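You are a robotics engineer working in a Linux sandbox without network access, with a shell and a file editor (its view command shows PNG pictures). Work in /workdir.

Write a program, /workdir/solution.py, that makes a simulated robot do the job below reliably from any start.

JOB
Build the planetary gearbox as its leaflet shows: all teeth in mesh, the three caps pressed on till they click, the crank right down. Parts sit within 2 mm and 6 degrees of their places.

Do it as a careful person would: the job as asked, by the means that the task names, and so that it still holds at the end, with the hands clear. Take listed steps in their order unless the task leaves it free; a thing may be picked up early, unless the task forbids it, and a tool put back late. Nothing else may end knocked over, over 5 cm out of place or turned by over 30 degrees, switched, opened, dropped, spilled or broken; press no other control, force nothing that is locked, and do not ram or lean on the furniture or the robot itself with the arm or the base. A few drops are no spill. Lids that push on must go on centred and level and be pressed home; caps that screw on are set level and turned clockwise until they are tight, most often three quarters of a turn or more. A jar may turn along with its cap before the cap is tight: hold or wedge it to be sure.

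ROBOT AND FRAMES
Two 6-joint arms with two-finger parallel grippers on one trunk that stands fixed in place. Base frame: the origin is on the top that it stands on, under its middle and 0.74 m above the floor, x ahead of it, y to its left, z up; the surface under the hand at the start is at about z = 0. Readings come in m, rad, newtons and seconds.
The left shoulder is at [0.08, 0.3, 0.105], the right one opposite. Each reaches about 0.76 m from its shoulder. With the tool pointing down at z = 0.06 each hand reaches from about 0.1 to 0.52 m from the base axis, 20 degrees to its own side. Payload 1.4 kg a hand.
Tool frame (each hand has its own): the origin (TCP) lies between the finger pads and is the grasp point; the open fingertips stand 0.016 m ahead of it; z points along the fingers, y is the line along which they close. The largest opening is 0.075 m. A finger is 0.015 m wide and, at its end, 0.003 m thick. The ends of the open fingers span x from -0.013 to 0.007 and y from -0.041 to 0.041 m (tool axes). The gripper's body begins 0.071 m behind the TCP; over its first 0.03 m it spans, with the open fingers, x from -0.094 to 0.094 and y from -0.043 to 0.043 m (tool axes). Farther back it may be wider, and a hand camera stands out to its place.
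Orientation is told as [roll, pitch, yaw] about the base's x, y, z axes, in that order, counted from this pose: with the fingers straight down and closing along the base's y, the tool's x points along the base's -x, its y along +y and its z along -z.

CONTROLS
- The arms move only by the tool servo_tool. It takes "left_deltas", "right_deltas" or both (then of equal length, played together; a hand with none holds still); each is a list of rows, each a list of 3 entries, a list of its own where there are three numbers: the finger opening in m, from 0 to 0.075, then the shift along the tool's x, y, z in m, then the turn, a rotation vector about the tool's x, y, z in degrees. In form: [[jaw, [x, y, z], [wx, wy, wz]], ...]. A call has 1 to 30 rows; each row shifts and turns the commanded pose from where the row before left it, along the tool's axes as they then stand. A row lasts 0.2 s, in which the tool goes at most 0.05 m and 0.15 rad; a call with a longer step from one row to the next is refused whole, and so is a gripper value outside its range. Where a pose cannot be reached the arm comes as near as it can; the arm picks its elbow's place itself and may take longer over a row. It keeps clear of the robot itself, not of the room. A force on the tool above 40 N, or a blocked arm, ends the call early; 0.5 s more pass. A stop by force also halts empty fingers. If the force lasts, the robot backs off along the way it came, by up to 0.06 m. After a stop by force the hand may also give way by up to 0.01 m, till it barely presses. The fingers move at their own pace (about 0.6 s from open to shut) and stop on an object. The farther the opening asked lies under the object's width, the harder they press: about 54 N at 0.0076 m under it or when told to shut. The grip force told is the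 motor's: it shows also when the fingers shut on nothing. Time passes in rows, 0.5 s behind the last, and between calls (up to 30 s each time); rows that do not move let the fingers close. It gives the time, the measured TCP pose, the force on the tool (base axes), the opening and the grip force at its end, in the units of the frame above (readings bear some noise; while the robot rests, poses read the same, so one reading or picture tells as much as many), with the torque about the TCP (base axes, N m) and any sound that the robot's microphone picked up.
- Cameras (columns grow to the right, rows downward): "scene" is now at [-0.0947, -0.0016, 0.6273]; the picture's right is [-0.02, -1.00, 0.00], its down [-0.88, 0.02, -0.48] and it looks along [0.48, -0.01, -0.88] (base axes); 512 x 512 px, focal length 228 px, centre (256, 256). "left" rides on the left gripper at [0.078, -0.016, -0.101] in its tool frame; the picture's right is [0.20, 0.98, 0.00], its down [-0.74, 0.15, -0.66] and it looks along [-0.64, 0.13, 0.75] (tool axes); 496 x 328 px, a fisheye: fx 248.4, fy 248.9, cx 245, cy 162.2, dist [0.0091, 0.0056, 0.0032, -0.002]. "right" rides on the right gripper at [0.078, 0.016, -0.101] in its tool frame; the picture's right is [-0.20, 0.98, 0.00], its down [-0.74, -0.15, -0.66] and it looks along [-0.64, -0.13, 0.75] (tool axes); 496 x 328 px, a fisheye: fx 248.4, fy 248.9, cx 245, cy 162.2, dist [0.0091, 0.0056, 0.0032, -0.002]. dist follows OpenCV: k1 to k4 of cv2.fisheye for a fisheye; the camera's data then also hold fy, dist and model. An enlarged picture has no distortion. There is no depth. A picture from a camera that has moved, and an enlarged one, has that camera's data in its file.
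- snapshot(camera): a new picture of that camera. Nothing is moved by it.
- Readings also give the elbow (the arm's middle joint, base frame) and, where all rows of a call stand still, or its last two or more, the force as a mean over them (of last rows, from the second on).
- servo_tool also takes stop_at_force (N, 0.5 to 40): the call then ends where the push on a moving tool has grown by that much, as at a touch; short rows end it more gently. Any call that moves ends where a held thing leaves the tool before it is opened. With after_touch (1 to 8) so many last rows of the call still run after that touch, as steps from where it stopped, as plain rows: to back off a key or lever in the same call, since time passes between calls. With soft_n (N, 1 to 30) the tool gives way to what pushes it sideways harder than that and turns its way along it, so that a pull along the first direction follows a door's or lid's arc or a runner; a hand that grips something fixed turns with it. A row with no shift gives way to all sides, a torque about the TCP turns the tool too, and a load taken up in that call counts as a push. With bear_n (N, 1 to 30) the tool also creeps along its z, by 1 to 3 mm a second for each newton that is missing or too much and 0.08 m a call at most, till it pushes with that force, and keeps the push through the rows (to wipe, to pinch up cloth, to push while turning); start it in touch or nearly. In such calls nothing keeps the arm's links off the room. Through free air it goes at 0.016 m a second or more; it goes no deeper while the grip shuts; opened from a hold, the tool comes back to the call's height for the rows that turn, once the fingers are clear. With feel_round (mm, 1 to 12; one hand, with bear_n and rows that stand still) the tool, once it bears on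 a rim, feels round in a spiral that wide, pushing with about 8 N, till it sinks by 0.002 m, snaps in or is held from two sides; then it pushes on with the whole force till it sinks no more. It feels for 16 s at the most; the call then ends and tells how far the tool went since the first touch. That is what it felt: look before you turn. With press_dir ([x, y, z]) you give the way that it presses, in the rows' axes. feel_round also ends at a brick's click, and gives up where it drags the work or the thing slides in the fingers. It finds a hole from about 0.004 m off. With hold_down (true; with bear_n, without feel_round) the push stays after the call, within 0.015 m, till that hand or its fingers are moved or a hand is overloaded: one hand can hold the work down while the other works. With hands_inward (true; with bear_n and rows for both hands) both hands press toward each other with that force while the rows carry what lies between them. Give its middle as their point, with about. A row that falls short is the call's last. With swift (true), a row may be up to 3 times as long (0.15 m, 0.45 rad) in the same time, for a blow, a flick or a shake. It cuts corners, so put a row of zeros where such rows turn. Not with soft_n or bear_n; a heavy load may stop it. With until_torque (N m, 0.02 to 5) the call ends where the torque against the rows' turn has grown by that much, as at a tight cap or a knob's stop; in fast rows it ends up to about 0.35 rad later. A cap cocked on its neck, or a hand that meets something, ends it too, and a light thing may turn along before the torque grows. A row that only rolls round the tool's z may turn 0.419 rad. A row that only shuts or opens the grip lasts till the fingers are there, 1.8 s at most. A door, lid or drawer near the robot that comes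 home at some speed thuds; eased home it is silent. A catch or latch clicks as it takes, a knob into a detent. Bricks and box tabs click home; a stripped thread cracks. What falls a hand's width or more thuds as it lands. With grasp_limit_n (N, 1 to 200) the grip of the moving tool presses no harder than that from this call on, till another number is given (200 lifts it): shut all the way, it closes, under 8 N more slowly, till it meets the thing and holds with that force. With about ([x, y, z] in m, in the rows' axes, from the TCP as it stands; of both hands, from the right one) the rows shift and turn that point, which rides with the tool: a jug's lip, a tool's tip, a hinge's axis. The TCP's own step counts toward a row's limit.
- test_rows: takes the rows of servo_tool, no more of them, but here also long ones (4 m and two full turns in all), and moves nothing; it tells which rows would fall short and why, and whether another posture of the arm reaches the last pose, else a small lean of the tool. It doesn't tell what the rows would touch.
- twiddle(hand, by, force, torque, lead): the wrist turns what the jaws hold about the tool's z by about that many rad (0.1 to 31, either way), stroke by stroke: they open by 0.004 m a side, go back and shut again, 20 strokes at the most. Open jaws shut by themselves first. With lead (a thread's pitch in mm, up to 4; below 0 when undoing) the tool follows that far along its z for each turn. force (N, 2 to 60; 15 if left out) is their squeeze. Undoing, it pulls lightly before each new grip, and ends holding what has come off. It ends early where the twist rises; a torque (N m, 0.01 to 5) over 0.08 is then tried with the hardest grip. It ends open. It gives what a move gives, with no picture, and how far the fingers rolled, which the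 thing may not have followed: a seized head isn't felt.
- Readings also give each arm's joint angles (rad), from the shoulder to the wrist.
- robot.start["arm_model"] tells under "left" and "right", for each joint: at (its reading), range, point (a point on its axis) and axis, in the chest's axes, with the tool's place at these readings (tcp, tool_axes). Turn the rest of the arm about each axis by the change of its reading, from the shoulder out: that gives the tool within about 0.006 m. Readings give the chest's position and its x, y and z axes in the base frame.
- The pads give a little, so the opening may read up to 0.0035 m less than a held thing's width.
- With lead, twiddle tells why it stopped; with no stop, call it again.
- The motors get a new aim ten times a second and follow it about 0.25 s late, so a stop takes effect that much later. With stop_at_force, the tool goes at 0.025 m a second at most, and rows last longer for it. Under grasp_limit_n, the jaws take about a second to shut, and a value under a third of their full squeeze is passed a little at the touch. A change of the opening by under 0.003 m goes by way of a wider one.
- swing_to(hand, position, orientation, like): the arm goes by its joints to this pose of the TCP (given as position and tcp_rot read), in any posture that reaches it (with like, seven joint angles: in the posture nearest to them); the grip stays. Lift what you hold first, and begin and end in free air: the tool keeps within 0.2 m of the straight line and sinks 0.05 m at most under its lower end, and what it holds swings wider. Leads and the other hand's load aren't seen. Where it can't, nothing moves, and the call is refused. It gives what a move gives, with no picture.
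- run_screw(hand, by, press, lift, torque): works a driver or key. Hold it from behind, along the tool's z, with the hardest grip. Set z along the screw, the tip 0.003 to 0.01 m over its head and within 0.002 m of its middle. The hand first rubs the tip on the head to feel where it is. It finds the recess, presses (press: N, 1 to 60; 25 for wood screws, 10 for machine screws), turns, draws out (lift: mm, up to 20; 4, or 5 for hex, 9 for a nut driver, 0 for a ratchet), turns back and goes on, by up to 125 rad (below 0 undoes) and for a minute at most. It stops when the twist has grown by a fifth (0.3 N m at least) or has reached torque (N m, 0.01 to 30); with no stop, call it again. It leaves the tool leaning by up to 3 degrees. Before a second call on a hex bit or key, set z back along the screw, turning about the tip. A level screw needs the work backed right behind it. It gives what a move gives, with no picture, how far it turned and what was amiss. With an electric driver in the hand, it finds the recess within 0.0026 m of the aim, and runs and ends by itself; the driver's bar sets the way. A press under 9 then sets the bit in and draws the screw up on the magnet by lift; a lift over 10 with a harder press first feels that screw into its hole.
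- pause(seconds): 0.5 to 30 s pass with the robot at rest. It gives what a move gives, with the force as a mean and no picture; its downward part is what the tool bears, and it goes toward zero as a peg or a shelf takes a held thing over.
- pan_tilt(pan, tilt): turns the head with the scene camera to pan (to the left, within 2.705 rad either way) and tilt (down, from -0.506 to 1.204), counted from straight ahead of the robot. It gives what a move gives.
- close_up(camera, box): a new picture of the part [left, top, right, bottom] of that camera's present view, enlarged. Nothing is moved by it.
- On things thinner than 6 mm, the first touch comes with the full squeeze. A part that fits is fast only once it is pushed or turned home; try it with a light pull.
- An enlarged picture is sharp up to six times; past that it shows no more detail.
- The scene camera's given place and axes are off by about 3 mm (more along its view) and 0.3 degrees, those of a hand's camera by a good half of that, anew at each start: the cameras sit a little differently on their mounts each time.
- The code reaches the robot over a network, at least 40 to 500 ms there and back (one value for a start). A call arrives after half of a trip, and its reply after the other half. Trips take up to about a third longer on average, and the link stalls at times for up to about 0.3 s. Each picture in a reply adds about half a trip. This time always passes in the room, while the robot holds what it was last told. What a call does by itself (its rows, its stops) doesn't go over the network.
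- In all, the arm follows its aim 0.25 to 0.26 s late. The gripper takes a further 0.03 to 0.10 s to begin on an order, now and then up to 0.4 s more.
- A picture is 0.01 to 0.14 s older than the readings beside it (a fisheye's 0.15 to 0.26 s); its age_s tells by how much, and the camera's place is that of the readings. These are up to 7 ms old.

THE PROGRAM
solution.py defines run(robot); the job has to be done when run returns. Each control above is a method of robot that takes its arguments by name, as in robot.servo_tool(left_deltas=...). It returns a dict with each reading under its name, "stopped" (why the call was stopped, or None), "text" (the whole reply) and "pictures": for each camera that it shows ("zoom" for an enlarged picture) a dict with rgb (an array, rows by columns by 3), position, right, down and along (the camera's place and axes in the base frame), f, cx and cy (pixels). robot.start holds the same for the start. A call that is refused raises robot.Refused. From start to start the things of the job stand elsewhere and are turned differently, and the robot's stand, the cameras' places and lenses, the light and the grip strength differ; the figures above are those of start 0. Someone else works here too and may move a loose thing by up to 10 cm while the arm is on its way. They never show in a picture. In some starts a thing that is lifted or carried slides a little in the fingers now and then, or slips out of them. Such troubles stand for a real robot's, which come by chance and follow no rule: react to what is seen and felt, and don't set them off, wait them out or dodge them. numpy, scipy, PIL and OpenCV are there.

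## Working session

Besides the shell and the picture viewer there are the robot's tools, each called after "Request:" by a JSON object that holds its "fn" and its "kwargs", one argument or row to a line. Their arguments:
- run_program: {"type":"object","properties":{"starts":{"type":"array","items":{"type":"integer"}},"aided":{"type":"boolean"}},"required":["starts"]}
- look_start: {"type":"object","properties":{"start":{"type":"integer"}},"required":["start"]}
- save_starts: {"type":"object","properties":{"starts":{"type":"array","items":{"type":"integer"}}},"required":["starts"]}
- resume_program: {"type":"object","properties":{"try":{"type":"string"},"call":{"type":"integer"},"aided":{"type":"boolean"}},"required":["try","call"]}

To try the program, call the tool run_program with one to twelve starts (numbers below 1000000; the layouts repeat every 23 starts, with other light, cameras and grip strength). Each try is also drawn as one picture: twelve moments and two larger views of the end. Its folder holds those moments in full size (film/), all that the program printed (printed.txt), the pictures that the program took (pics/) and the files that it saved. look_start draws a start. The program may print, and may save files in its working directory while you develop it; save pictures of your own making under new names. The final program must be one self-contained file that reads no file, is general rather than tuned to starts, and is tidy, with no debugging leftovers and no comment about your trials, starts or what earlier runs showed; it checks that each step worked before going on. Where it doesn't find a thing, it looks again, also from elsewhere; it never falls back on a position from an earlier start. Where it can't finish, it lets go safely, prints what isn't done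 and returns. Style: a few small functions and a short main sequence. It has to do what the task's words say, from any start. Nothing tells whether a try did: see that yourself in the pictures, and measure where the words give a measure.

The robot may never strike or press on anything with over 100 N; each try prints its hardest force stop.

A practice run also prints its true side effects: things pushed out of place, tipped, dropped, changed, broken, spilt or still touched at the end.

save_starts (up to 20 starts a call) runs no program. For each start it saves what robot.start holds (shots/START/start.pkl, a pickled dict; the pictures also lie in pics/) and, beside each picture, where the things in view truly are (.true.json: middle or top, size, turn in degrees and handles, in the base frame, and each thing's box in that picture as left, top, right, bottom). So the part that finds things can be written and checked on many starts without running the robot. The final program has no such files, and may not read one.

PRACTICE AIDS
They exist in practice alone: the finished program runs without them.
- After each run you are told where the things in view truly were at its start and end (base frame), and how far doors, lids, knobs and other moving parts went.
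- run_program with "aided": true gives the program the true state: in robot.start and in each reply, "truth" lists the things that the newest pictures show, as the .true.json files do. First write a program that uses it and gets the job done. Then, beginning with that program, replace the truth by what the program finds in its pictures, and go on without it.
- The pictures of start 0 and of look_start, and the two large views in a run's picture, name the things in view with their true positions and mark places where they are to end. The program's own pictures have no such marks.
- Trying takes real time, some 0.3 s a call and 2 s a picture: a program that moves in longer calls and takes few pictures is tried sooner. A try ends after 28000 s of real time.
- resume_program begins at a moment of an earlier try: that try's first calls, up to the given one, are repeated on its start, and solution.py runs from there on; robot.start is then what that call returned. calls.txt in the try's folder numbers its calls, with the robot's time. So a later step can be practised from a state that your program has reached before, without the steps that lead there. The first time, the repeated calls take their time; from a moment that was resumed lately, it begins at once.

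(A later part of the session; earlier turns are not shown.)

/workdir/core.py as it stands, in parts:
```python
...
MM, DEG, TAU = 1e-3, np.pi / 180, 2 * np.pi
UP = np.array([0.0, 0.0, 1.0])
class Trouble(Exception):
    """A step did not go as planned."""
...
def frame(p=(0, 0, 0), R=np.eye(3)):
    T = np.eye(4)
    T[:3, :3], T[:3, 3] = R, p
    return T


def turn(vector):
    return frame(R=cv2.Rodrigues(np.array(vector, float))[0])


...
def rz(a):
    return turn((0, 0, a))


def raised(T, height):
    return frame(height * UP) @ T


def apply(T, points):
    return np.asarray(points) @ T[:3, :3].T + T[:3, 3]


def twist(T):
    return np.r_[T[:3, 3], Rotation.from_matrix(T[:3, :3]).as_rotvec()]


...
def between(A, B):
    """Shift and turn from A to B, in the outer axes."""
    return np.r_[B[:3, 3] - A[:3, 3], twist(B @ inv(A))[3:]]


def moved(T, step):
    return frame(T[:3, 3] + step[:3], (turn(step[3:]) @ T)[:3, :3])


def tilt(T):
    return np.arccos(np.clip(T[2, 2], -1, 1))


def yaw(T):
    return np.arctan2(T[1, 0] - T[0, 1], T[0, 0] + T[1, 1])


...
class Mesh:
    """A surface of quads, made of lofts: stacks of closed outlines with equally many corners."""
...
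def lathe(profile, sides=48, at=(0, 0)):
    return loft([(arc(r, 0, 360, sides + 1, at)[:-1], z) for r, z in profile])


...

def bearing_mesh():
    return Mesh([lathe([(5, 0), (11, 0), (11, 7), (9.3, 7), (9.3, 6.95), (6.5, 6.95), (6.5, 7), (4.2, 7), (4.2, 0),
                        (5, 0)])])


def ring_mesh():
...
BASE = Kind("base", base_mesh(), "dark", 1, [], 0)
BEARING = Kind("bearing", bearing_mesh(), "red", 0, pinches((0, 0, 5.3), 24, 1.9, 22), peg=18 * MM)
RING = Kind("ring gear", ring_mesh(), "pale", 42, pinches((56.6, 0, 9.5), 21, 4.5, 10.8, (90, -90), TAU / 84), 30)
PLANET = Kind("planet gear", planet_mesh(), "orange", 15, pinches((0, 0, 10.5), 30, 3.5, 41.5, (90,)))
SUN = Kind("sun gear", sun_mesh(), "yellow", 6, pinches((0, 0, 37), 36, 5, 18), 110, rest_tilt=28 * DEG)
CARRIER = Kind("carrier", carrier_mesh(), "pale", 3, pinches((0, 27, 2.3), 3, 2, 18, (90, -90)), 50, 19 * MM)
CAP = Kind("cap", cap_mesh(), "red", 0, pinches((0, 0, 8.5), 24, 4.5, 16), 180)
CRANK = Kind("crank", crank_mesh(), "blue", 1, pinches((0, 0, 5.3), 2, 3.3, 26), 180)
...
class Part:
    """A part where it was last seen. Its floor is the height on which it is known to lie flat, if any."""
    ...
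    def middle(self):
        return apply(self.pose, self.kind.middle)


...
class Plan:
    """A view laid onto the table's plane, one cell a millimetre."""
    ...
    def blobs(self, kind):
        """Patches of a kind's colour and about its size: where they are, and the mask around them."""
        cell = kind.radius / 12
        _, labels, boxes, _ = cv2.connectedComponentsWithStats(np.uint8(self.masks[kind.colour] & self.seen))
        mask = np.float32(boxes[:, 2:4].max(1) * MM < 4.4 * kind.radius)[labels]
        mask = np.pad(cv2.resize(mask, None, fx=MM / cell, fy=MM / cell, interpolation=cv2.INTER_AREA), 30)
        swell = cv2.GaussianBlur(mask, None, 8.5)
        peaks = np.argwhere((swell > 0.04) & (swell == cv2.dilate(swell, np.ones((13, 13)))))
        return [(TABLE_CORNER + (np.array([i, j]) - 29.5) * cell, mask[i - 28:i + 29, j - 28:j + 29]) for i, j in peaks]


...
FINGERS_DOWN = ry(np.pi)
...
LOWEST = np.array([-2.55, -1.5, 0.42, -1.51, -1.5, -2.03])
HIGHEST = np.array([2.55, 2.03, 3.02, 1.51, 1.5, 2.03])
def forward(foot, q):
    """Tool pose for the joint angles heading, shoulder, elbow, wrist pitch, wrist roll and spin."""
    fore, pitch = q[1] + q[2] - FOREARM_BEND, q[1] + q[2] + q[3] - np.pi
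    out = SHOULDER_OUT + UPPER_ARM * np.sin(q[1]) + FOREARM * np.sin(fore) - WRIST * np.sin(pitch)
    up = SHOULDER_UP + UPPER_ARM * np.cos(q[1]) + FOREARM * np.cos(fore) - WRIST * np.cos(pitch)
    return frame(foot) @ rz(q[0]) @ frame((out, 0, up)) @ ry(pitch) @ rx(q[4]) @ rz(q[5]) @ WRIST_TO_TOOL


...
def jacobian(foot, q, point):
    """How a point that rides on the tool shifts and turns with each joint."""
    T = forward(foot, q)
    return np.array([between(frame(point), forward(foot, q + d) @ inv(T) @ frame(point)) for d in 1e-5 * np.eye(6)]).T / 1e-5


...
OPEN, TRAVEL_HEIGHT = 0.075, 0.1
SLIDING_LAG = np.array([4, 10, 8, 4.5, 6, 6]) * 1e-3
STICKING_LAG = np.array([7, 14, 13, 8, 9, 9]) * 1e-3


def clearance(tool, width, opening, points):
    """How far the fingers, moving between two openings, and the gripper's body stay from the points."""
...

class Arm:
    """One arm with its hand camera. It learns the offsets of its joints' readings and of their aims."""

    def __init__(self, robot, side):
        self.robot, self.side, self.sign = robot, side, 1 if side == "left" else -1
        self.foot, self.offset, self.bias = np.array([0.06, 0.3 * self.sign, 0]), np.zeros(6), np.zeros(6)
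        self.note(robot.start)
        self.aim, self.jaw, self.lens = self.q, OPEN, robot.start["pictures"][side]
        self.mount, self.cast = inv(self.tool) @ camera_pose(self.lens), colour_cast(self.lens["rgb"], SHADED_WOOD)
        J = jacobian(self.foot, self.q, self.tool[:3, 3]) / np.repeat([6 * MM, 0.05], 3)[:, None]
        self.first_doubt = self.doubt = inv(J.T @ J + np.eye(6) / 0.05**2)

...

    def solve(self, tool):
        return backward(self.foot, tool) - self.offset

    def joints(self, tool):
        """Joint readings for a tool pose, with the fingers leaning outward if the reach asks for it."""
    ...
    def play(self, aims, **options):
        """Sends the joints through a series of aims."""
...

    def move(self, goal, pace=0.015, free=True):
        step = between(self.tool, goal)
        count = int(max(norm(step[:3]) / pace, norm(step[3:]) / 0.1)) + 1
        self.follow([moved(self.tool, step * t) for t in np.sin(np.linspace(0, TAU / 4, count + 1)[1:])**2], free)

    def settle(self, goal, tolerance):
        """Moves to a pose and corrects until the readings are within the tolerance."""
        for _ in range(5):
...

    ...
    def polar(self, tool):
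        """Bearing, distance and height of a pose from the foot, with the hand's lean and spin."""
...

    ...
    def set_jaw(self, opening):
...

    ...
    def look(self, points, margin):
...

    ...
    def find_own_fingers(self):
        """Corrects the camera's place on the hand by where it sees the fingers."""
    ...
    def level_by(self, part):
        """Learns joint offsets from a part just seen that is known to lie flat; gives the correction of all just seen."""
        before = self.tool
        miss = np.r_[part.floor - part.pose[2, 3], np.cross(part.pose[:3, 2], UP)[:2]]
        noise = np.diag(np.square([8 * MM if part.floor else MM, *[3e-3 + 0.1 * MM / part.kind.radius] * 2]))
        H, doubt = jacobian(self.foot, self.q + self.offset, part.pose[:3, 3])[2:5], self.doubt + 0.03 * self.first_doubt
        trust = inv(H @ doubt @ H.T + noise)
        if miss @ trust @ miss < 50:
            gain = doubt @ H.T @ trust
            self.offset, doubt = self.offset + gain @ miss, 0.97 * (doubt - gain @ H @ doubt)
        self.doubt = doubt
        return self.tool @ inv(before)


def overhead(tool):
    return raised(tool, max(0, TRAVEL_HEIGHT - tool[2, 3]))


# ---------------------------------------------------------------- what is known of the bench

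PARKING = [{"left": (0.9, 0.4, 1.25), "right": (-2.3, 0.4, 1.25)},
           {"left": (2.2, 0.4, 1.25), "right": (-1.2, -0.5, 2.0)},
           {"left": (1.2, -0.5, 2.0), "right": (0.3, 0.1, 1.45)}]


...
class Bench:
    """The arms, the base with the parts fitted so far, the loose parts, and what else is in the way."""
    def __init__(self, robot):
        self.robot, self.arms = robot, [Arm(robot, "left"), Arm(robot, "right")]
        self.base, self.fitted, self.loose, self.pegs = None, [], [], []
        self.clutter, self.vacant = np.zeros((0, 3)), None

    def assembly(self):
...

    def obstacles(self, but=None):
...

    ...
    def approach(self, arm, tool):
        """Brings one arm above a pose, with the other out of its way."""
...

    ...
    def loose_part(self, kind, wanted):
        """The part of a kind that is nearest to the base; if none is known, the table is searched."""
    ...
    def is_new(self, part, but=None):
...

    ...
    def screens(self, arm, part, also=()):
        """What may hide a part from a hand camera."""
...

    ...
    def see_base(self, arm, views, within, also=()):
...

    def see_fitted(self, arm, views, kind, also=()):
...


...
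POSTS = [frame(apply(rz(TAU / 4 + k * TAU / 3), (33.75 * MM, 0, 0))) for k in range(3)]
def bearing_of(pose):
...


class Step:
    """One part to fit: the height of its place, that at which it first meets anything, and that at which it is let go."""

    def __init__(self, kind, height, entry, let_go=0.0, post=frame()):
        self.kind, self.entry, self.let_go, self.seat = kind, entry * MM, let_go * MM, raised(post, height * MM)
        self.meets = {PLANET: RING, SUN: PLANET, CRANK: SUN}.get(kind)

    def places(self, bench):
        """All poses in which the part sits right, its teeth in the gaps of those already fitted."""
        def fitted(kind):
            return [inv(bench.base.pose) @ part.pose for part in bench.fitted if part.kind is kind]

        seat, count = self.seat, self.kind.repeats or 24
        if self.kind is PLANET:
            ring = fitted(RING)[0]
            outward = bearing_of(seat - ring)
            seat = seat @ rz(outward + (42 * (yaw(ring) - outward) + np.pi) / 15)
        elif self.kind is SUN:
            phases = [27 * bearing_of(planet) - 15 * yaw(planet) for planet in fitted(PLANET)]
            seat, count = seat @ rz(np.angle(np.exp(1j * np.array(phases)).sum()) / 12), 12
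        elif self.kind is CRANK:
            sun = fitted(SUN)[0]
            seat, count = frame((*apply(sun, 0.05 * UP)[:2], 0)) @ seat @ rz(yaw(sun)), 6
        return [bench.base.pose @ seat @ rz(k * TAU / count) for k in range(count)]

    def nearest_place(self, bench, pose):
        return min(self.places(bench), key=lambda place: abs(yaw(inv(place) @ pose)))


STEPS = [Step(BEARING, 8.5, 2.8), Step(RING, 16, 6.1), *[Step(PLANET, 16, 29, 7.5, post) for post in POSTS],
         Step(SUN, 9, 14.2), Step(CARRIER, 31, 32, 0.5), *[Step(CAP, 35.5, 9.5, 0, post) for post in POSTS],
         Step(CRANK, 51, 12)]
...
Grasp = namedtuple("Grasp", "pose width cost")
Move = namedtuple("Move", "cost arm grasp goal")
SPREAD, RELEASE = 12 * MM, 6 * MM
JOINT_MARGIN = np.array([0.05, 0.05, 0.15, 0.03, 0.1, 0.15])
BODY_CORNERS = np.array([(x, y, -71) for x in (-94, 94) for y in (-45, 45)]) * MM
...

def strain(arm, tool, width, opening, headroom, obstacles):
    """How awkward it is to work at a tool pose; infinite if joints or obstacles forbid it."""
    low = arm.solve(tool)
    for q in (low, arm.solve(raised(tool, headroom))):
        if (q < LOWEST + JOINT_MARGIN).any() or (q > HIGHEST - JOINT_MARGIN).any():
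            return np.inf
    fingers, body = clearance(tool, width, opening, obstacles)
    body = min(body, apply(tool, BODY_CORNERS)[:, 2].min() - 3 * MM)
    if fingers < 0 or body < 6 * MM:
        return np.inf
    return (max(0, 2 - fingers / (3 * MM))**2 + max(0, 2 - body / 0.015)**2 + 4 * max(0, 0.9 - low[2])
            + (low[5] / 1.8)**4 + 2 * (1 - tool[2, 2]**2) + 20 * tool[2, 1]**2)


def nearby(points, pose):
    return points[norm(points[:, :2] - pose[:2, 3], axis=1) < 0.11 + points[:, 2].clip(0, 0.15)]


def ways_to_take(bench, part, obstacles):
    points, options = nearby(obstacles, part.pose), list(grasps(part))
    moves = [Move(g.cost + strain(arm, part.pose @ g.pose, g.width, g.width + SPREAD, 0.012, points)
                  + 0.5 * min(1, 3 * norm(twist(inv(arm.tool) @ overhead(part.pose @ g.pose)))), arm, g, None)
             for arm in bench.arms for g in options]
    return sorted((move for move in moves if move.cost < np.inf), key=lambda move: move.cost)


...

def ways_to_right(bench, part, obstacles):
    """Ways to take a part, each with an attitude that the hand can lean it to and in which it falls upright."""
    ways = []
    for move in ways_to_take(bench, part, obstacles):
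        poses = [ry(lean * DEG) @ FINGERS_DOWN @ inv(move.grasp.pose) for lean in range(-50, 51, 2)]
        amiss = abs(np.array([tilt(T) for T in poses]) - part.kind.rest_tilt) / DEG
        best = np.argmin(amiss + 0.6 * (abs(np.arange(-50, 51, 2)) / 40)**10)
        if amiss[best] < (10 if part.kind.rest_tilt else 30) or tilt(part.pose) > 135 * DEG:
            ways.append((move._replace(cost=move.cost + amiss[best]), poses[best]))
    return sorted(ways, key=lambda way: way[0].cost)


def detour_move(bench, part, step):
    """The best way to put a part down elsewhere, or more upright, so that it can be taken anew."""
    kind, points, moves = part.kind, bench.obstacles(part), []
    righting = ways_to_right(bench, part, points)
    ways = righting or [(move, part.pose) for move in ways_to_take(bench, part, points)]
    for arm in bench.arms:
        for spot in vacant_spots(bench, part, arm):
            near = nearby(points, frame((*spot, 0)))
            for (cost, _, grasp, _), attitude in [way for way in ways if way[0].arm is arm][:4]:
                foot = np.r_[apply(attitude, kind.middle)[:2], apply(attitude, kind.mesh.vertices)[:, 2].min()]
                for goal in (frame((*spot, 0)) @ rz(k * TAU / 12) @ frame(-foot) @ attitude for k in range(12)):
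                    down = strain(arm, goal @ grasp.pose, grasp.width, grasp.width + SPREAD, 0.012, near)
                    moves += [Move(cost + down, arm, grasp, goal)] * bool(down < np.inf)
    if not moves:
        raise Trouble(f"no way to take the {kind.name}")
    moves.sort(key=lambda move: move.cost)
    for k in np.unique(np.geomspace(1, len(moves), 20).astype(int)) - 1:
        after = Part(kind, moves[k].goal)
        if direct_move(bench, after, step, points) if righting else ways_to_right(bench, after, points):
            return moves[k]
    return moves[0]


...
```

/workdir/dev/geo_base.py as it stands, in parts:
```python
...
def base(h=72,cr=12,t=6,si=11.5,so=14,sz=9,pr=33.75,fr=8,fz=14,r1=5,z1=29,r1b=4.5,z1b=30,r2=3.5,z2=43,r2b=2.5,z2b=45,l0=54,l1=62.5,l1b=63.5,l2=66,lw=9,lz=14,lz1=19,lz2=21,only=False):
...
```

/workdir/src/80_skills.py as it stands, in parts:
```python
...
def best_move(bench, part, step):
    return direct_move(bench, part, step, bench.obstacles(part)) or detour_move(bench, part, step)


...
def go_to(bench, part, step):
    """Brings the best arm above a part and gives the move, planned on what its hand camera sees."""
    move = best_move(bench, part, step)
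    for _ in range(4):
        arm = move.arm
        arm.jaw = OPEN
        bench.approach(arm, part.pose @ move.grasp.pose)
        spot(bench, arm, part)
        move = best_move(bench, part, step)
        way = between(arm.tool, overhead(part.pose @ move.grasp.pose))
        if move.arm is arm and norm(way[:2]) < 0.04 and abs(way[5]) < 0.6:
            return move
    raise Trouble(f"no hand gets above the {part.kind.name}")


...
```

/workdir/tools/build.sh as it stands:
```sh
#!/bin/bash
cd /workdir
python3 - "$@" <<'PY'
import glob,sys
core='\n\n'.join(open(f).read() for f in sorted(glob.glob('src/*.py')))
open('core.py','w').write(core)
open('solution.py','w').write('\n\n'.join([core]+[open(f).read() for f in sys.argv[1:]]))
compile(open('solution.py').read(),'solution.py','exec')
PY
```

```bash
cd /workdir && cat > tools/sub.py <<'E'
"""edit helper: sub(file, old, new); fn(file, name, newtext) replaces a def/class by name"""
import re,glob
def path(f):return glob.glob(f'/workdir/src/{f}*')[0] if '/' not in f else f
def sub(f,old,new):
    p=path(f);s=open(p).read();assert s.count(old)==1,(f,old,s.count(old));open(p,'w').write(s.replace(old,new))
def fn(f,name,new):
    p=path(f);L=open(p).read().split('\n');I=[i for i,l in enumerate(L) if re.match(r'\s*(def|class) %s\b'%name,l)];assert len(I)==1,(f,name,I)
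    i=I[0];ind=len(L[i])-len(L[i].lstrip());j=i+1
    while j<len(L) and (not L[j].strip() or len(L[j])-len(L[j].lstrip())>ind):j+=1
    if new.strip():
        while not L[j-1].strip():j-=1
    open(p,'w').write('\n'.join(L[:i]+(new.strip('\n').split('\n') if new.strip() else [])+L[j:]))
E
cat > tmp/e.py <<'E'
import sys;sys.path.insert(0,'/workdir/tools')
from sub import *
fn('20','bearing_mesh','''
def bearing_mesh():
    return Mesh([lathe([(5, 0), (11, 0), (11, 7), (9.3, 7), (9.3, 6.95), (6.04, 6.95), (6.04, 7), (3.97, 7), (3.97, 0),
                        (5, 0)])])
''')
sub('35','None, 8.5)','None, 13 if kind is RING else 8.5)')
sub('55','STICKING_LAG = np.array([7, 14, 13, 8, 9, 9]) * 1e-3\n','STICKING_LAG = np.array([7, 14, 13, 8, 9, 9]) * 1e-3\nSTIFFNESS = np.array([80, 80, 80, 10, 10, 10])\n')
fn('55','follow','''
    def follow(self, path, free=True):
        """Goes through a series of joint angles, each joint's aim leading by what its friction holds back."""
        start, path = self.q, np.array(path)
        way = ((path - np.vstack([[start] * 3, path])[:-3]) / 2e-3).clip(-1, 1)
        lag = (way[-1] * (self.aim - self.bias - start)).clip(SLIDING_LAG, STICKING_LAG)
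        self.play([*(path + self.bias + way * lag), path[-1] + self.bias + way[-1] * lag])
        if free:
            self.bias = self.bias + 0.2 * (self.aim - self.q - way[-1] * SLIDING_LAG - self.bias) * (abs(self.q - start) > 8e-3)
''')
fn('55','move','''
    def move(self, goal, pace=0.015, free=True):
        step = between(self.tool, goal)
        self.follow([self.joints(moved(self.tool, step * t)) for t in eased(norm(step[:3]) / pace, norm(step[3:]) / 0.1)], free)
''')
fn('55','rise','''
    def trim_wrist(self, change, tolerance):
        """Turns the wrist's joints by small angles, each with a run-up and again till it lands within its tolerance."""
        target, way = self.q + np.r_[0, 0, 0, change], np.r_[0, 0, 0, np.sign(change)]
        lead = way * SLIDING_LAG
        for _ in range(6):
            off = abs(target - self.q) > np.r_[1, 1, 1, tolerance]
            if not off.any():
                break
            back = -way * (STICKING_LAG + 8e-3)
            self.play([np.where(off, target + d, self.q) + self.bias for d in (back, back, 0, lead, lead)])
            lead = lead + 0.3 * off * (target - self.q)

    def dip(self, point, depth):
        """Lowers a point of the tool by the shoulder alone, so that friction keeps the other joints where they are."""
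        change = -depth / self.motion(point)[2, 1] * np.eye(6)[1]
        self.follow([self.q + t * change for t in eased(depth / (2 * MM))], free=False)

    def bear(self, point, force, wiggle=0.0):
        """Presses straight down at a point of the tool, rocking the wrist if asked, and eases off again."""
        rest, give = self.q + self.bias, -force * self.motion(point)[2] / STIFFNESS
        rocking = [wiggle * np.array([0, 0, 0, np.sin(a), np.cos(a), 2 * np.sin(0.7 * a)]) for a in range(18 if wiggle else 2)]
        self.play([rest + t * give for t in eased(force / 4)] + [rest + give + r for r in rocking])
        note("bear", np.zeros(6), self)
        self.play([self.q + self.bias + (1 - t) * (self.aim - self.bias - self.q) for t in eased(force / 8)])

    def rise(self):
        if self.tool[2, 3] < TRAVEL_HEIGHT - 5 * MM:
            self.move(overhead(self.tool))
''')
fn('55','sweep','''
    def route(self, stations):
        """Joint angles along a way through some polar poses."""
        paces = (0.1, 0.03, 0.03, 0.1, 0.1, 0.1, 0.1)
        way = [a + t * (b - a) for a, b in zip(stations, stations[1:]) for t in eased(*abs(b - a) / paces)]
        return [self.joints(frame(self.foot) @ rz(w[0]) @ frame((w[1], 0, w[2])) @ turn(w[3:6]) @ rz(w[6]) @ FINGERS_DOWN)
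                for w in way]

    def sweep(self, goal, obstacles):
        """Swings round the foot to a pose, at a distance that clears the obstacles; long swings are made drawn in."""
        first, last = self.polar(self.tool), self.polar(goal)
        ways = [[first, *(np.r_[w[0], reach, w[2:]] for w in (first, last)), last] for reach in (0.2, 0.25, 0.3)]
        options = []
        for path in map(self.route, [[first, last]] + ways if abs(last[0] - first[0]) < 0.7 else ways):
            room = np.array([min(clearance(forward(self.foot, q + self.offset), 0, self.jaw, obstacles)) for q in path])
            options.append((np.square((min(0.02, room[0], room[-1]) - room).clip(0)).sum(), path))
            if options[-1][0] == 0:
                break
        self.follow(min(options, key=lambda option: option[0])[1])
''')
sub('55','''    def solve(self, tool):''','''    def motion(self, point):
        return jacobian(self.foot, self.q + self.offset, point)

    def solve(self, tool):''')
sub('55','J = jacobian(self.foot, self.q, self.tool[:3, 3]) /','J = self.motion(self.tool[:3, 3]) /')
sub('55','jacobian(self.foot, self.q + self.offset, part.pose[:3, 3])[2:5]','self.motion(part.pose[:3, 3])[2:5]')
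fn('55','overhead','')
sub('55','class Arm:','''def overhead(tool):
    return raised(tool, max(0, TRAVEL_HEIGHT - tool[2, 3]))


def eased(*counts):
    """Shares of a way that begins and ends slowly, in more steps than any of the counts."""
    return np.sin(np.linspace(0, TAU / 4, int(max(1, *counts)) + 2)[1:])**2


class Arm:''')
fn('65','Step','''
class Step:
    """One part to fit, at a height on the base (mm). Its gates are the heights above that at which it enters
    something, each with how well it has to be aimed; it is let go at a height, or pressed with some forces (N)."""

    def __init__(self, kind, height, gates, let_go=0.0, post=frame(), presses=()):
        self.kind, self.seat, self.let_go, self.presses = kind, raised(post, height * MM), let_go * MM, presses
        self.gates, self.entry = np.array(gates) * MM, gates[0][0] * MM
        self.meets = {PLANET: RING, SUN: PLANET, CRANK: SUN}.get(kind)

    def places(self, bench):
        """All poses in which the part sits right, its teeth in the gaps of those already fitted."""
        def fitted(kind):
            return [inv(bench.base.pose) @ part.pose for part in bench.fitted if part.kind is kind]

        seat, count = self.seat, self.kind.repeats or 24
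        if self.kind is PLANET:
            ring = fitted(RING)[0]
            outward = bearing_of(seat - ring)
            seat = seat @ rz(outward + (42 * (yaw(ring) - outward) + np.pi) / 15)
        elif self.kind is SUN:
            phases = [27 * bearing_of(planet) - 15 * yaw(planet) for planet in fitted(PLANET)]
            seat, count = seat @ rz(np.angle(np.exp(1j * np.array(phases)).sum()) / 12), 12
        elif self.kind is CRANK:
            sun = fitted(SUN)[0]
            seat, count = frame((*apply(sun, 0.05 * UP)[:2], 0)) @ seat @ rz(yaw(sun)), 6
        return [bench.base.pose @ seat @ rz(k * TAU / count) for k in range(count)]

    def nearest_place(self, bench, pose):
        return min(self.places(bench), key=lambda place: abs(yaw(inv(place) @ pose)))
''')
p=path('65');s=open(p).read();s=s[:s.index('STEPS = ')]+'''STEPS = [Step(BEARING, 8.5, [(2.8, 0.3)]),
         Step(RING, 16, [(6.1, 0.7)]),
         *[Step(PLANET, 16, [(29, 1.6), (15, 0.6)], 7.5, post) for post in POSTS],
         Step(SUN, 9, [(14.2, 0.5)]),
         Step(CARRIER, 31, [(32, 2), (20, 0.6)], 0.5),
         *[Step(CAP, 35.5, [(9.5, 0.5)], 0, post, (10, 16, 22, 28, 34)) for post in POSTS],
         Step(CRANK, 51, [(12, 0.6)], presses=(10, 16, 22, 28))]
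''';open(p,'w').write(s)
sub('70','SPREAD, RELEASE = 12 * MM, 6 * MM','SPREAD, RELEASE, CRAMPED = 12 * MM, 6 * MM, 100')
fn('70','strain','''
def strain(arm, tool, width, opening, headroom, obstacles):
    """How awkward it is to work at a tool pose; infinite if joints or obstacles forbid it."""
    low, high = arm.solve(tool), arm.solve(raised(tool, headroom))
    leeway = (np.array([low - LOWEST, high - LOWEST, HIGHEST - low, HIGHEST - high]) / JOINT_MARGIN).min()
    if leeway < -1:
        return np.inf
    fingers, body = clearance(tool, width, opening, obstacles)
    body = min(body, apply(tool, BODY_CORNERS)[:, 2].min() - 3 * MM)
    if fingers < -5 * MM or body < 0:
        return np.inf
    return (CRAMPED * (leeway < 1 or fingers < 0 or body < 6 * MM) + max(0, 2 - fingers / (3 * MM))**2
            + max(0, 2 - body / 0.015)**2 + 4 * max(0, 0.9 - low[2]) + (low[5] / 1.8)**4 + 2 * (1 - tool[2, 2]**2)
            + 20 * tool[2, 1]**2)
''')
sub('70','if move.cost < np.inf), key','if move.cost < CRAMPED), key')
fn('70','direct_move','''
def direct_move(bench, ways, step, obstacles, limit=CRAMPED):
    """The best of some ways to hold a part in which it can be put in its place, if there is one."""
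    goals, best, known = step.places(bench), Move(limit, None, None, None), {}
    points = nearby(obstacles, goals[0])
    for cost, arm, grasp, _ in ways:
        for goal in goals if cost < best.cost else ():
            tool = raised(goal, step.let_go + MM) @ grasp.pose
            key = arm, tuple(np.round(tool[:3], 2).flat)
            if key not in known:
                known[key] = 1.5 * strain(arm, tool, grasp.width, grasp.width + RELEASE, step.entry - step.let_go + 3 * MM, points)
            if cost + known[key] < best.cost:
                best = Move(cost + known[key], arm, grasp, goal)
    return best if best.arm else None
''')
sub('70','def ways_to_right(bench, part, obstacles):','def ways_to_right(part, takes):')
sub('70','for move in ways_to_take(bench, part, obstacles):\n        poses','for move in takes:\n        poses')
sub('70','def detour_move(bench, part, step):','def detour_move(bench, part, takes, step, limit=CRAMPED):')
sub('70','righting = ways_to_right(bench, part, points)','righting = ways_to_right(part, takes)')
sub('70','for move in ways_to_take(bench, part, points)]','for move in takes]')
sub('70','bool(down < np.inf)','bool(down < limit)')
sub('70','''        if direct_move(bench, after, step, points) if righting else ways_to_right(bench, after, points):''','''        anew = ways_to_take(bench, after, points)
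        if direct_move(bench, anew, step, points) if righting else ways_to_right(after, anew):''')
open(path('70'),'a').write('''

def best_move(bench, part, step, takes, limit=CRAMPED):
    return direct_move(bench, takes, step, bench.obstacles(part), limit) or detour_move(bench, part, takes, step, limit)
''')
sub('25','24, 1.9, 22)','24, 2.6, 22)')
sub('25','3, 2, 18, (90, -90))','3, 2.6, 18, (90, -90))')
sub('60','self.clutter, self.vacant = np.zeros((0, 3)), None','self.clutter, self.vacant, self.hold = np.zeros((0, 3)), None, None')
E
python3 tmp/e.py && rm src/80_skills.py && cat > src/80_take.py <<'E'
# ---------------------------------------------------------------- taking a part

def spot(bench, arm, part):
    """Finds a loose part under the hand."""
    for margin in (0.025, 0.12):
        plan = Plan(arm.look(part.points, margin))
        found = [Part(part.kind, f.pose) for f in find(part.kind, plan, bench.screens(arm, part), part.points[:, 2].min())]
        found = [new for new in found if bench.is_new(new, part)]
        if found:
            new = min(found, key=lambda new: norm(new.middle - part.middle))
            part.floor = part.floor if norm(new.middle - part.middle) < 0.03 else None
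            part.pose = new.pose
            if part.floor is not None:
                part.pose = arm.level_by(part) @ part.pose
            return
    raise Trouble(f"the {part.kind.name} is gone")


def go_to(bench, part, step):
    """Brings the best arm above a part and gives the move, planned on what its hand camera sees."""
    arm = None
    for _ in range(5):
        move = best_move(bench, part, step, ways_to_take(bench, part, bench.obstacles(part)))
        way = between(move.arm.tool, overhead(part.pose @ move.grasp.pose))
        if move.arm is arm and norm(way[:2]) < 0.04 and abs(way[5]) < 0.6:
            return move
        arm, move.arm.jaw = move.arm, OPEN
        bench.approach(arm, part.pose @ move.grasp.pose)
        spot(bench, arm, part)
    raise Trouble(f"no hand gets above the {part.kind.name}")


def take(bench, arm, part, grasp):
    """Steers the open fingers round a part, grips it and lifts it."""
    arm.jaw = grasp.width + SPREAD
    above = part.points[:, 2].max() - (part.pose @ grasp.pose)[2, 3] + 0.022
    for height, tolerance in ((above, 2.5 * MM), (0, max(0.9 * MM, 0.05 * part.kind.radius))):
        for _ in range(4):
            arm.settle(raised(part.pose @ grasp.pose, height), 0.7 * tolerance)
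            part.pose = bench.track(arm, part, [arm.look(part.points, 8 * MM)], 8 * MM)
            note("reach", twist(inv(part.pose @ grasp.pose) @ arm.tool), arm)
            if norm(between(arm.tool, raised(part.pose @ grasp.pose, height))[:3]) < min(tolerance, height + 1.2 * MM):
                break
    part.floor = None
    bench.hold = Hold(bench, arm, part, grasp)
    arm.set_jaw(grasp.width - 8 * MM)
    bench.hold.check()
    arm.move(raised(arm.tool, 0.014), 4 * MM, free=False)
    arm.rise()


class Hold:
    """A part in a hand."""

    def __init__(self, bench, arm, part, grasp):
        self.bench, self.arm, self.part, self.width, self.in_hand = bench, arm, part, grasp.width, inv(grasp.pose)

    def check(self):
        self.part.pose = self.arm.tool @ self.in_hand
        if self.arm.gap < self.width - 5.5 * MM:
            self.bench.hold = None
            raise Trouble(f"the {self.part.kind.name} is not in the hand")

    @property
    def point(self):
        return (self.arm.tool @ self.in_hand)[:3, 3]

    def tool_for(self, pose):
        return pose @ inv(self.in_hand)

    def miss(self, place):
        """Shift and turn of the part from a place on the base."""
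        return twist(inv(self.bench.base.pose @ place) @ self.part.pose)

    def see_part(self):
        self.check()
        view = self.arm.look(self.part.points, 10 * MM)
        self.part.pose = self.bench.track(self.arm, self.part, [view], 6 * MM)
        self.in_hand = inv(self.arm.tool) @ self.part.pose
        return view

    def see_both(self, within=6 * MM):
        """Measures the part in the hand and the base under it."""
        views = [self.arm.look(self.bench.base.points, 5 * MM), self.see_part()]
        self.bench.see_base(self.arm, views, within, [self.part])
        self.check()
        return views

    def let_go(self, opening):
        self.bench.hold = None
        self.arm.set_jaw(self.width + opening)
        self.arm.move(raised(self.arm.tool, 0.012), 5 * MM, free=False)
E
cat > src/85_place.py <<'E'
# ---------------------------------------------------------------- putting it in its place

def put_down(hold, goal):
    """Sets the held part on the table, to be taken anew."""
    arm = hold.arm
    hold.bench.approach(arm, hold.tool_for(goal))
    hold.see_part()
    arm.move(hold.tool_for(raised(goal, 8 * MM)))
    arm.move(hold.tool_for(raised(goal, -2 * MM)), 2 * MM, free=False)
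    hold.check()
    hold.let_go(SPREAD)


def bring(hold, step, goal):
    """Carries the held part over the base; gives its place there, in step with the teeth as they now stand."""
    bench, arm = hold.bench, hold.arm
    place = inv(bench.base.pose) @ goal
    bench.approach(arm, hold.tool_for(goal))
    hold.see_both(0.025)
    arm.move(hold.tool_for(raised(bench.base.pose @ place, step.entry + 0.012)))
    bench.see_fitted(arm, hold.see_both(), step.meets, [hold.part])
    return inv(bench.base.pose) @ step.nearest_place(bench, bench.base.pose @ place)


def take_aim(hold, gate, tolerance):
    """Hovers just above a gate, so that a dip of the shoulder leads into it."""
    bench, arm, kind = hold.bench, hold.arm, hold.part.kind
    for _ in range(7):
        miss = hold.miss(gate)
        note("aim", miss, arm)
        slant = norm(miss[3:5])
        if 0.6 * MM + slant * kind.radius < miss[2] < 7 * MM and norm(miss[:2]) < 3.5 * MM and slant < 1.5 * DEG:
            J, spin = arm.motion(hold.point), -miss[5] * (kind.repeats and abs(miss[5]) > 0.7 * DEG)
            way = (bench.base.pose @ gate)[:3, 3] - hold.point - spin * J[:3, 5]
            wrist = solve(J[:3, [1, 3, 4]], way)[1:]
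            if norm(J[:2, 3:5] @ wrist) < tolerance and not spin:
                return
            arm.trim_wrist(np.r_[wrist, spin], np.r_[0.65 * tolerance / norm(J[:2, 3:5], axis=0), 5e-3])
        else:
            arm.settle(hold.tool_for(bench.base.pose @ raised(gate, 4 * MM)), 1.8 * MM)
        hold.see_both()


def thread(hold, gate, tolerance):
    """Dips the held part through a gate; where it meets the rim, it is lifted and aimed a little aside."""
    for k in range(7):
        take_aim(hold, gate @ frame(apply(rz(2.4 * k), (0.3 * MM * np.sqrt(max(0, k - 1)), 0, 0))), tolerance)
        for depth in (4 * MM, 7 * MM):
            hold.arm.dip(hold.point, hold.miss(gate)[2] + depth)
            hold.see_both()
            note("dip", hold.miss(gate), hold.arm)
            if hold.miss(gate)[2] < -1.6 * MM:
                return
        hold.arm.dip(hold.point, -3.5 * MM)
        hold.see_both()
    raise Trouble(f"the {hold.part.kind.name} does not go in")


def lower(hold, place):
    """Slides the held part down to a place, rocking it where it sticks."""
    for force in (0, 5, 8):
        if hold.miss(place)[2] < MM:
            break
        if force:
            hold.arm.bear(hold.point, force, 0.018)
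        hold.arm.move(hold.tool_for(hold.bench.base.pose @ raised(place, -1.5 * MM)), 2 * MM, free=False)
        hold.see_both()
        note("lower", hold.miss(place), hold.arm)


def press(hold, place, forces):
    for force in forces:
        hold.arm.bear(hold.point, force)
        hold.see_both()
        note("press %d" % force, hold.miss(place), hold.arm)


def inspect(bench, arm, part, step):
    """Whether a part that was let go sits in its place."""
    arm.jaw = OPEN
    arm.move(raised(arm.tool, max(0.045, part.points[:, 2].max()) + 0.022 - arm.tool[2, 3]))
    views = [arm.look(bench.base.points, 5 * MM), arm.look(part.points, 14 * MM)]
    bench.see_base(arm, views, 6 * MM, [part])
    part.pose = raised(part.pose, -step.let_go)
    part.pose = bench.track(arm, part, views[1:], 8 * MM)
    miss = twist(inv(step.nearest_place(bench, part.pose)) @ part.pose)
    note("sits", miss, arm)
    return norm(miss[:2]) < 1.5 * MM and miss[2] < 1.3 * MM and norm(miss[3:5]) < 3.5 * DEG


def attempt(bench, step, wanted):
    """One go at a step; true if its part now sits in its place."""
    if not bench.hold:
        part = bench.loose_part(step.kind, wanted)
        move = go_to(bench, part, step)
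        take(bench, move.arm, part, move.grasp)
    hold = bench.hold
    hold.see_part()
    as_held = [Move(0, hold.arm, Grasp(inv(hold.in_hand), hold.width, 0), None)]
    goal = best_move(bench, hold.part, step, as_held, np.inf).goal
    if norm(goal[:2, 3] - bench.base.pose[:2, 3]) > 0.05:
        put_down(hold, goal)
        return False
    place = bring(hold, step, goal)
    for height, tolerance in step.gates:
        thread(hold, raised(place, height), tolerance)
    lower(hold, raised(place, step.let_go))
    press(hold, place, step.presses)
    hold.let_go(RELEASE)
    if not inspect(bench, hold.arm, hold.part, step):
        return False
    bench.loose.remove(hold.part)
    bench.fitted.append(hold.part)
    return True
E
cat > dev/log.py <<'E'
import pickle, time, traceback, sys, types
np.set_printoptions(precision=1, suppress=True, linewidth=200, floatmode='fixed')
DEV = dict(n=0, calls=0, step='', log=open('looks.pkl', 'wb'), txt=open('dev.txt', 'w'), moves=open('moves.pkl', 'wb'))
ALL = {k.name: k for k in (BASE, BEARING, RING, PLANET, SUN, CARRIER, CAP, CRANK)}
def say(*a):
    print(*a, file=DEV['txt'], flush=True)
def fmt(v): return ' '.join('%.1f' % x for x in v)
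def note(tag, miss, arm):
    r = arm.reply
    say('  ', tag, '#%d' % DEV['n'], '[%s | %s]' % (fmt(miss[:3] * 1e3), fmt(miss[3:] / DEG)), 'F', fmt(r[arm.side + '_wrist_force']), 'g%.1f' % (arm.gap * 1e3), 's %.2f %.2f' % (DEV.get('spart', 0), DEV.get('sbase', 0)))
def pack(views): return [(cv2.imencode('.png', v.rgb.astype(np.uint8))[1], v.f, v.centre, v.pose, v.cast) for v in views]
_track = Bench.track
def track(self, arm, part, views, within, also=(), **k):
    DEV['n'] += 1; guess = part.pose; pose = None
    try:
        pose = _track(self, arm, part, views, within, also, **k)
        return pose
    finally:
        DEV['sbase' if part.kind is BASE else 'spart'] = DEV['score']
        pickle.dump(dict(n=DEV['n'], step=DEV['step'], kind=part.kind.name, guess=guess, pose=pose, score=DEV['score'], gap=arm.gap, tool=arm.tool, q=arm.q, side=arm.side,
            views=pack(views), call=DEV['calls'], within=within,
            others=[(o.kind.name, o.pose) for o in [*also, *self.assembly()] if o is not part]), DEV['log']); DEV['log'].flush()
Bench.track = track
_find = find
def find(kind, plan, others=(), floor=0.0):
    r = _find(kind, plan, others, floor)
    if len(plan.view.rgb) < 600:
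        DEV['n'] += 1
        say('   find #%d' % DEV['n'], kind.name, ['%s t%.0f s%.2f' % (fmt(f.pose[:3, 3] * 1e3), tilt(f.pose) / DEG, f.score) for f in r])
        pickle.dump(dict(n=DEV['n'], step=DEV['step'], kind='find ' + kind.name, views=pack([plan.view]), floor=floor, found=[f.pose for f in r], call=DEV['calls']), DEV['log'])
    return r
_read = Bench.read
def read(self, plan, *a):
    _read(self, plan, *a)
    say('  survey call', DEV['calls'], ['%s %.0f %.0f t%.0f' % (p.kind.name[:4], *p.middle[:2] * 1e3, tilt(p.pose) / DEG) for p in [self.base] + self.loose])
Bench.read = read
_fit = fit
def fit(*a, **k):
    r = _fit(*a, **k); DEV['score'] = r.score
    return r
_note = Arm.note
def armnote(self, reply):
    _note(self, reply)
    pickle.dump((DEV['calls'], DEV['step'], self.side, getattr(self, 'aim', self.q), self.q, self.bias, {k: v for k, v in reply.items() if k not in ('pictures', 'truth', 'arm_model')}), DEV['moves']); DEV['moves'].flush()
    extra = {k: v for k, v in reply.items() if not k.startswith(('left', 'right', 'chest', 'head', 'text', 'time', 'truth', 'pictures', 'arm_model')) and v}
    if extra: say('   call %d t%.0f' % (DEV['calls'], reply['time']), extra)
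Arm.note = armnote
_take = take
def take(bench, arm, part, grasp):
    say('  take', arm.side, fmt(part.pose[:3, 3] * 1e3), 'tilt %.0f lean %.0f' % (tilt(part.pose) / DEG, 180 - tilt(grasp.pose) / DEG), 'off', fmt(arm.offset / DEG), 'bias', fmt(arm.bias * 1e3))
    return _take(bench, arm, part, grasp)
class Counting:
    def __init__(self, robot): self._r = robot
    def __getattr__(self, name):
        a = getattr(self._r, name)
        if name in ('start', 'Refused'): return a
        def call(**k):
            DEV['calls'] += 1
            return a(**k)
        return call
CLASSES = {c.__name__: c for c in (Bench, Arm, Part, Hold)}
class Saver(pickle.Pickler):
    def persistent_id(self, o):
        if isinstance(o, Kind): return 'k' + o.name
        if isinstance(o, Counting): return 'r'
        if isinstance(o, type) and o.__name__ in CLASSES: return 'c' + o.__name__
def load(path, robot):
    u = pickle.Unpickler(open(path, 'rb'))
    u.persistent_load = lambda s: robot if s == 'r' else (ALL if s[0] == 'k' else CLASSES)[s[1:]]
    return u.load()
_attempt = attempt
def attempt(bench, step, *a):
    DEV['step'] = STEPS.index(step)
    say(DEV['step'], step.kind.name, 'call', DEV['calls'], 't%.0f cpu%.0f' % (max(x.reply['time'] for x in bench.arms), time.process_time()))
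    with open('ckpt_%d.pkl' % DEV['calls'], 'wb') as f: Saver(f).dump(bench)
    try:
        return _attempt(bench, step, *a)
    except Trouble as e:
        say('TROUBLE', e, '#%d call %d' % (DEV['n'], DEV['calls']), '<'.join(f.name for f in traceback.extract_tb(e.__traceback__)[:1:-1]))
        raise
E
cat > dev/run1.py <<'E'
def run(robot):
    robot = Counting(robot)
    if RESUME:
        bench = load('/workdir/runs/%s/ckpt_%d.pkl' % RESUME, robot); DEV['calls'] = RESUME[1]
    else:
        bench = Bench(robot)
        for arm in bench.arms:
            say('fingers', arm.find_own_fingers())
    for k, step in list(enumerate(STEPS))[len(bench.fitted):]:
        for tries in range(3):
            try:
                if attempt(bench, step, [s.kind for s in STEPS[k:]]):
                    break
            except Trouble as e:
                return
        else:
            return
_run = run
def run(robot):
    try: _run(robot)
    except Exception: say(traceback.format_exc()[-900:])
E
echo "RESUME = None" > dev/resume.py; tools/build.sh dev/log.py dev/resume.py dev/run1.py
```

```text
(no output)
```

Request:
{"fn": "run_program", "kwargs": {
  "starts": [1,6,2,9],
  "aided": true
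}}

```text
start 1: the program ran to its end; ended at 595 s after 402 calls; force stops 0; side effects: none; picture: runs/014_start1/film.png
truly, at the start (base frame, m): gearbox base middle [0.163, 0.026, 0.023], turned -141.0 degrees; red-sealed bearing middle [0.241, -0.19, 0.022], turned -70.0 degrees; ring gear middle [0.389, 0.295, 0.007], turned 170.0 degrees; planet gear middle [0.306, 0.146, 0.007], turned -101.0 degrees; planet gear middle [0.135, 0.204, 0.007], turned -135.0 degrees; planet gear middle [0.25, 0.326, 0.007], turned 32.0 degrees; sun gear middle [0.153, -0.187, 0.027], turned 149.0 degrees; three-armed carrier middle [0.377, -0.176, 0.022], turned -62.0 degrees; crank middle [0.313, 0.032, 0.017], turned -44.0 degrees; post cap middle [0.442, 0.165, 0.007], turned -170.0 degrees; post cap middle [0.457, -0.016, 0.007], turned 87.0 degrees; post cap middle [0.413, -0.043, 0.007], turned -125.0 degrees; gearbox parts board middle [0.326, -0.196, 0.012], turned -70.0 degrees; thumb nut middle [0.33, 0.425, 0.015], turned -90.0 degrees; thumb nut middle [0.33, 0.485, 0.015], turned -90.0 degrees; reject tray middle [0.22, 0.435, 0.013], turned -90.0 degrees
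truly, at the end (base frame, m): gearbox base middle [0.161, 0.026, 0.023], turned -141.0 degrees; red-sealed bearing middle [0.161, 0.026, 0.013], turned -27.0 degrees; ring gear middle [0.389, 0.295, 0.007], turned 170.0 degrees; planet gear middle [0.306, 0.146, 0.007], turned -101.0 degrees; planet gear middle [0.135, 0.204, 0.007], turned -135.0 degrees; planet gear middle [0.25, 0.326, 0.007], turned 32.0 degrees; sun gear middle [0.153, -0.187, 0.027], turned 149.0 degrees; three-armed carrier middle [0.377, -0.176, 0.022], turned -62.0 degrees; crank middle [0.313, 0.032, 0.017], turned -44.0 degrees; post cap middle [0.442, 0.165, 0.007], turned -170.0 degrees; post cap middle [0.457, -0.016, 0.007], turned 87.0 degrees; post cap middle [0.413, -0.043, 0.007], turned -125.0 degrees; gearbox parts board middle [0.326, -0.196, 0.012], turned -70.0 degrees; reject tray middle [0.22, 0.435, 0.013], turned -90.0 degrees; thumb nut middle [0.33, 0.425, 0.015], turned -90.0 degrees; thumb nut middle [0.33, 0.485, 0.015], turned -90.0 degrees

start 6: the program ran to its end; ended at 73 s after 56 calls; force stops 0; side effects: none; picture: runs/014_start6/film.png
truly, at the start (base frame, m): gearbox base middle [0.303, -0.224, 0.023], turned -84.0 degrees; red-sealed bearing middle [0.231, -0.427, 0.022], turned -85.0 degrees; ring gear middle [0.384, -0.032, 0.007], turned -84.0 degrees; planet gear middle [0.169, -0.211, 0.007], turned 107.0 degrees; planet gear middle [0.213, -0.056, 0.007], turned -18.0 degrees; planet gear middle [0.101, -0.091, 0.007], turned 9.0 degrees; sun gear middle [0.155, -0.485, 0.027], turned -27.0 degrees; three-armed carrier middle [0.366, -0.447, 0.022], turned -77.0 degrees; crank middle [0.471, -0.374, 0.017],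 turned -84.0 degrees; post cap middle [0.456, -0.125, 0.007], turned 172.0 degrees; post cap middle [0.423, -0.208, 0.007], turned 68.0 degrees; post cap middle [0.415, -0.157, 0.007], turned -86.0 degrees; slatted cowl middle [0.36, 0.285, 0.01], turned -90.0 degrees; cooling fan middle [0.345, 0.385, 0.005], turned -90.0 degrees; printhead leaflet middle [0.559, 0.31, 0.133], turned -90.0 degrees; thumb nut middle [0.33, 0.185, 0.015], turned -90.0 degrees
truly, at the end (base frame, m): gearbox base middle [0.303, -0.224, 0.023], turned -84.0 degrees; red-sealed bearing middle [0.303, -0.225, 0.013], turned -41.0 degrees; ring gear middle [0.384, -0.032, 0.007], turned -84.0 degrees; planet gear middle [0.169, -0.211, 0.007], turned 107.0 degrees; planet gear middle [0.213, -0.056, 0.007], turned -18.0 degrees; planet gear middle [0.101, -0.091, 0.007], turned 9.0 degrees; sun gear middle [0.155, -0.485, 0.027], turned -27.0 degrees; three-armed carrier middle [0.366, -0.447, 0.022], turned -77.0 degrees; crank middle [0.471, -0.374, 0.017], turned -84.0 degrees; post cap middle [0.456, -0.125, 0.007], turned 172.0 degrees; post cap middle [0.423, -0.208, 0.007], turned 68.0 degrees; post cap middle [0.415, -0.157, 0.007], turned -86.0 degrees; new hotend middle [0.232, 0.508, 0.024], turned -90.0 degrees; hotend rest middle [0.225, 0.48, 0.012], turned -90.0 degrees; burnt hotend middle [0.232, 0.452, 0.024], turned -90.0 degrees; hotend clamp middle [0.34, 0.47, 0.007], turned -90.0 degrees

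start 2: the program ran to its end; ended at 421 s after 390 calls; force stops 0; side effects: gearbox bearing is still touched; picture: runs/014_start2/film.png
truly, at the start (base frame, m): gearbox base middle [0.26, -0.273, 0.023], turned -59.0 degrees; red-sealed bearing middle [0.227, -0.426, 0.022], turned -90.0 degrees; ring gear middle [0.384, -0.021, 0.007], turned -67.0 degrees; planet gear middle [0.185, -0.133, 0.007], turned -76.0 degrees; planet gear middle [0.238, -0.028, 0.007], turned -71.0 degrees; planet gear middle [0.127, -0.003, 0.007], turned 4.0 degrees; sun gear middle [0.282, -0.568, 0.027], turned 57.0 degrees; three-armed carrier middle [0.36, -0.458, 0.022], turned -82.0 degrees; crank middle [0.397, -0.303, 0.017], turned 95.0 degrees; post cap middle [0.443, -0.197, 0.007], turned 124.0 degrees; post cap middle [0.405, -0.211, 0.007], turned 63.0 degrees; post cap middle [0.357, -0.141, 0.007], turned 148.0 degrees; slatted cowl middle [0.36, 0.285, 0.01], turned -90.0 degrees; cooling fan middle [0.345, 0.385, 0.005], turned -90.0 degrees; printhead leaflet middle [0.559, 0.31, 0.133], turned -90.0 degrees; thumb nut middle [0.33, 0.185, 0.015], turned -90.0 degrees
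truly, at the end (base frame, m): gearbox base middle [0.262, -0.273, 0.023], turned -56.0 degrees; red-sealed bearing middle [0.263, -0.273, 0.018], turned -124.0 degrees; ring gear middle [0.384, -0.021, 0.007], turned -67.0 degrees; planet gear middle [0.185, -0.133, 0.007], turned -76.0 degrees; planet gear middle [0.238, -0.028, 0.007], turned -71.0 degrees; planet gear middle [0.127, -0.003, 0.007], turned 4.0 degrees; three-armed carrier middle [0.36, -0.458, 0.022], turned -82.0 degrees; crank middle [0.397, -0.303, 0.017], turned 95.0 degrees; post cap middle [0.443, -0.197, 0.007], turned 124.0 degrees; post cap middle [0.405, -0.211, 0.007], turned 63.0 degrees; post cap middle [0.357, -0.141, 0.007], turned 148.0 degrees; new hotend middle [0.232, 0.508, 0.024], turned -90.0 degrees; hotend rest middle [0.225, 0.48, 0.012], turned -90.0 degrees; burnt hotend middle [0.232, 0.452, 0.024], turned -90.0 degrees; hotend clamp middle [0.34, 0.47, 0.007], turned -90.0 degrees; gearbox parts board middle [0.305, -0.46, 0.012], turned -90.0 degrees

start 9: the program ran to its end; ended at 38 s after 18 calls; force stops 0; side effects: none; picture: runs/014_start9/film.png
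truly, at the start (base frame, m): gearbox base middle [0.146, -0.124, 0.023], turned -78.0 degrees; red-sealed bearing middle [0.166, -0.265, 0.022], turned -97.0 degrees; ring gear middle [0.33, 0.091, 0.007], turned -106.0 degrees; planet gear middle [0.19, 0.052, 0.007], turned -108.0 degrees; planet gear middle [0.21, 0.131, 0.007], turned -161.0 degrees; planet gear middle [0.022, 0.099, 0.007], turned 67.0 degrees; sun gear middle [0.24, -0.425, 0.027], turned -116.0 degrees; three-armed carrier middle [0.294, -0.312, 0.022], turned -89.0 degrees; crank middle [0.319, -0.176, 0.017], turned 177.0 degrees; post cap middle [0.262, -0.133, 0.007], turned -103.0 degrees; post cap middle [0.208, -0.013, 0.007], turned -103.0 degrees; post cap middle [0.375, -0.028, 0.007], turned -112.0 degrees; thumb nut middle [0.28, 0.275, 0.015], turned -90.0 degrees; thumb nut middle [0.28, 0.335, 0.015], turned -90.0 degrees; gearbox parts board middle [0.24, -0.308, 0.012], turned -97.0 degrees; slatted cowl middle [0.31, 0.435, 0.01], turned -90.0 degrees
truly, at the end (base frame, m): gearbox base middle [0.146, -0.124, 0.023], turned -78.0 degrees; red-sealed bearing middle [0.166, -0.265, 0.022], turned -97.0 degrees; ring gear middle [0.33, 0.091, 0.007], turned -106.0 degrees; planet gear middle [0.19, 0.052, 0.007], turned -108.0 degrees; planet gear middle [0.21, 0.131, 0.007], turned -161.0 degrees; planet gear middle [0.022, 0.099, 0.007], turned 67.0 degrees; sun gear middle [0.24, -0.425, 0.027], turned -116.0 degrees; three-armed carrier middle [0.294, -0.312, 0.022], turned -89.0 degrees; crank middle [0.319, -0.176, 0.017], turned 177.0 degrees; post cap middle [0.262, -0.133, 0.007], turned -103.0 degrees; post cap middle [0.208, -0.013, 0.007], turned -103.0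 degrees; post cap middle [0.375, -0.028, 0.007], turned -112.0 degrees; gearbox parts board middle [0.24, -0.308, 0.012], turned -97.0 degrees; hotend clamp middle [0.29, 0.62, 0.007], turned -90.0 degrees; cooling fan middle [0.295, 0.535, 0.005], turned -90.0 degrees; slatted cowl middle [0.31, 0.435, 0.01], turned -90.0 degrees
```

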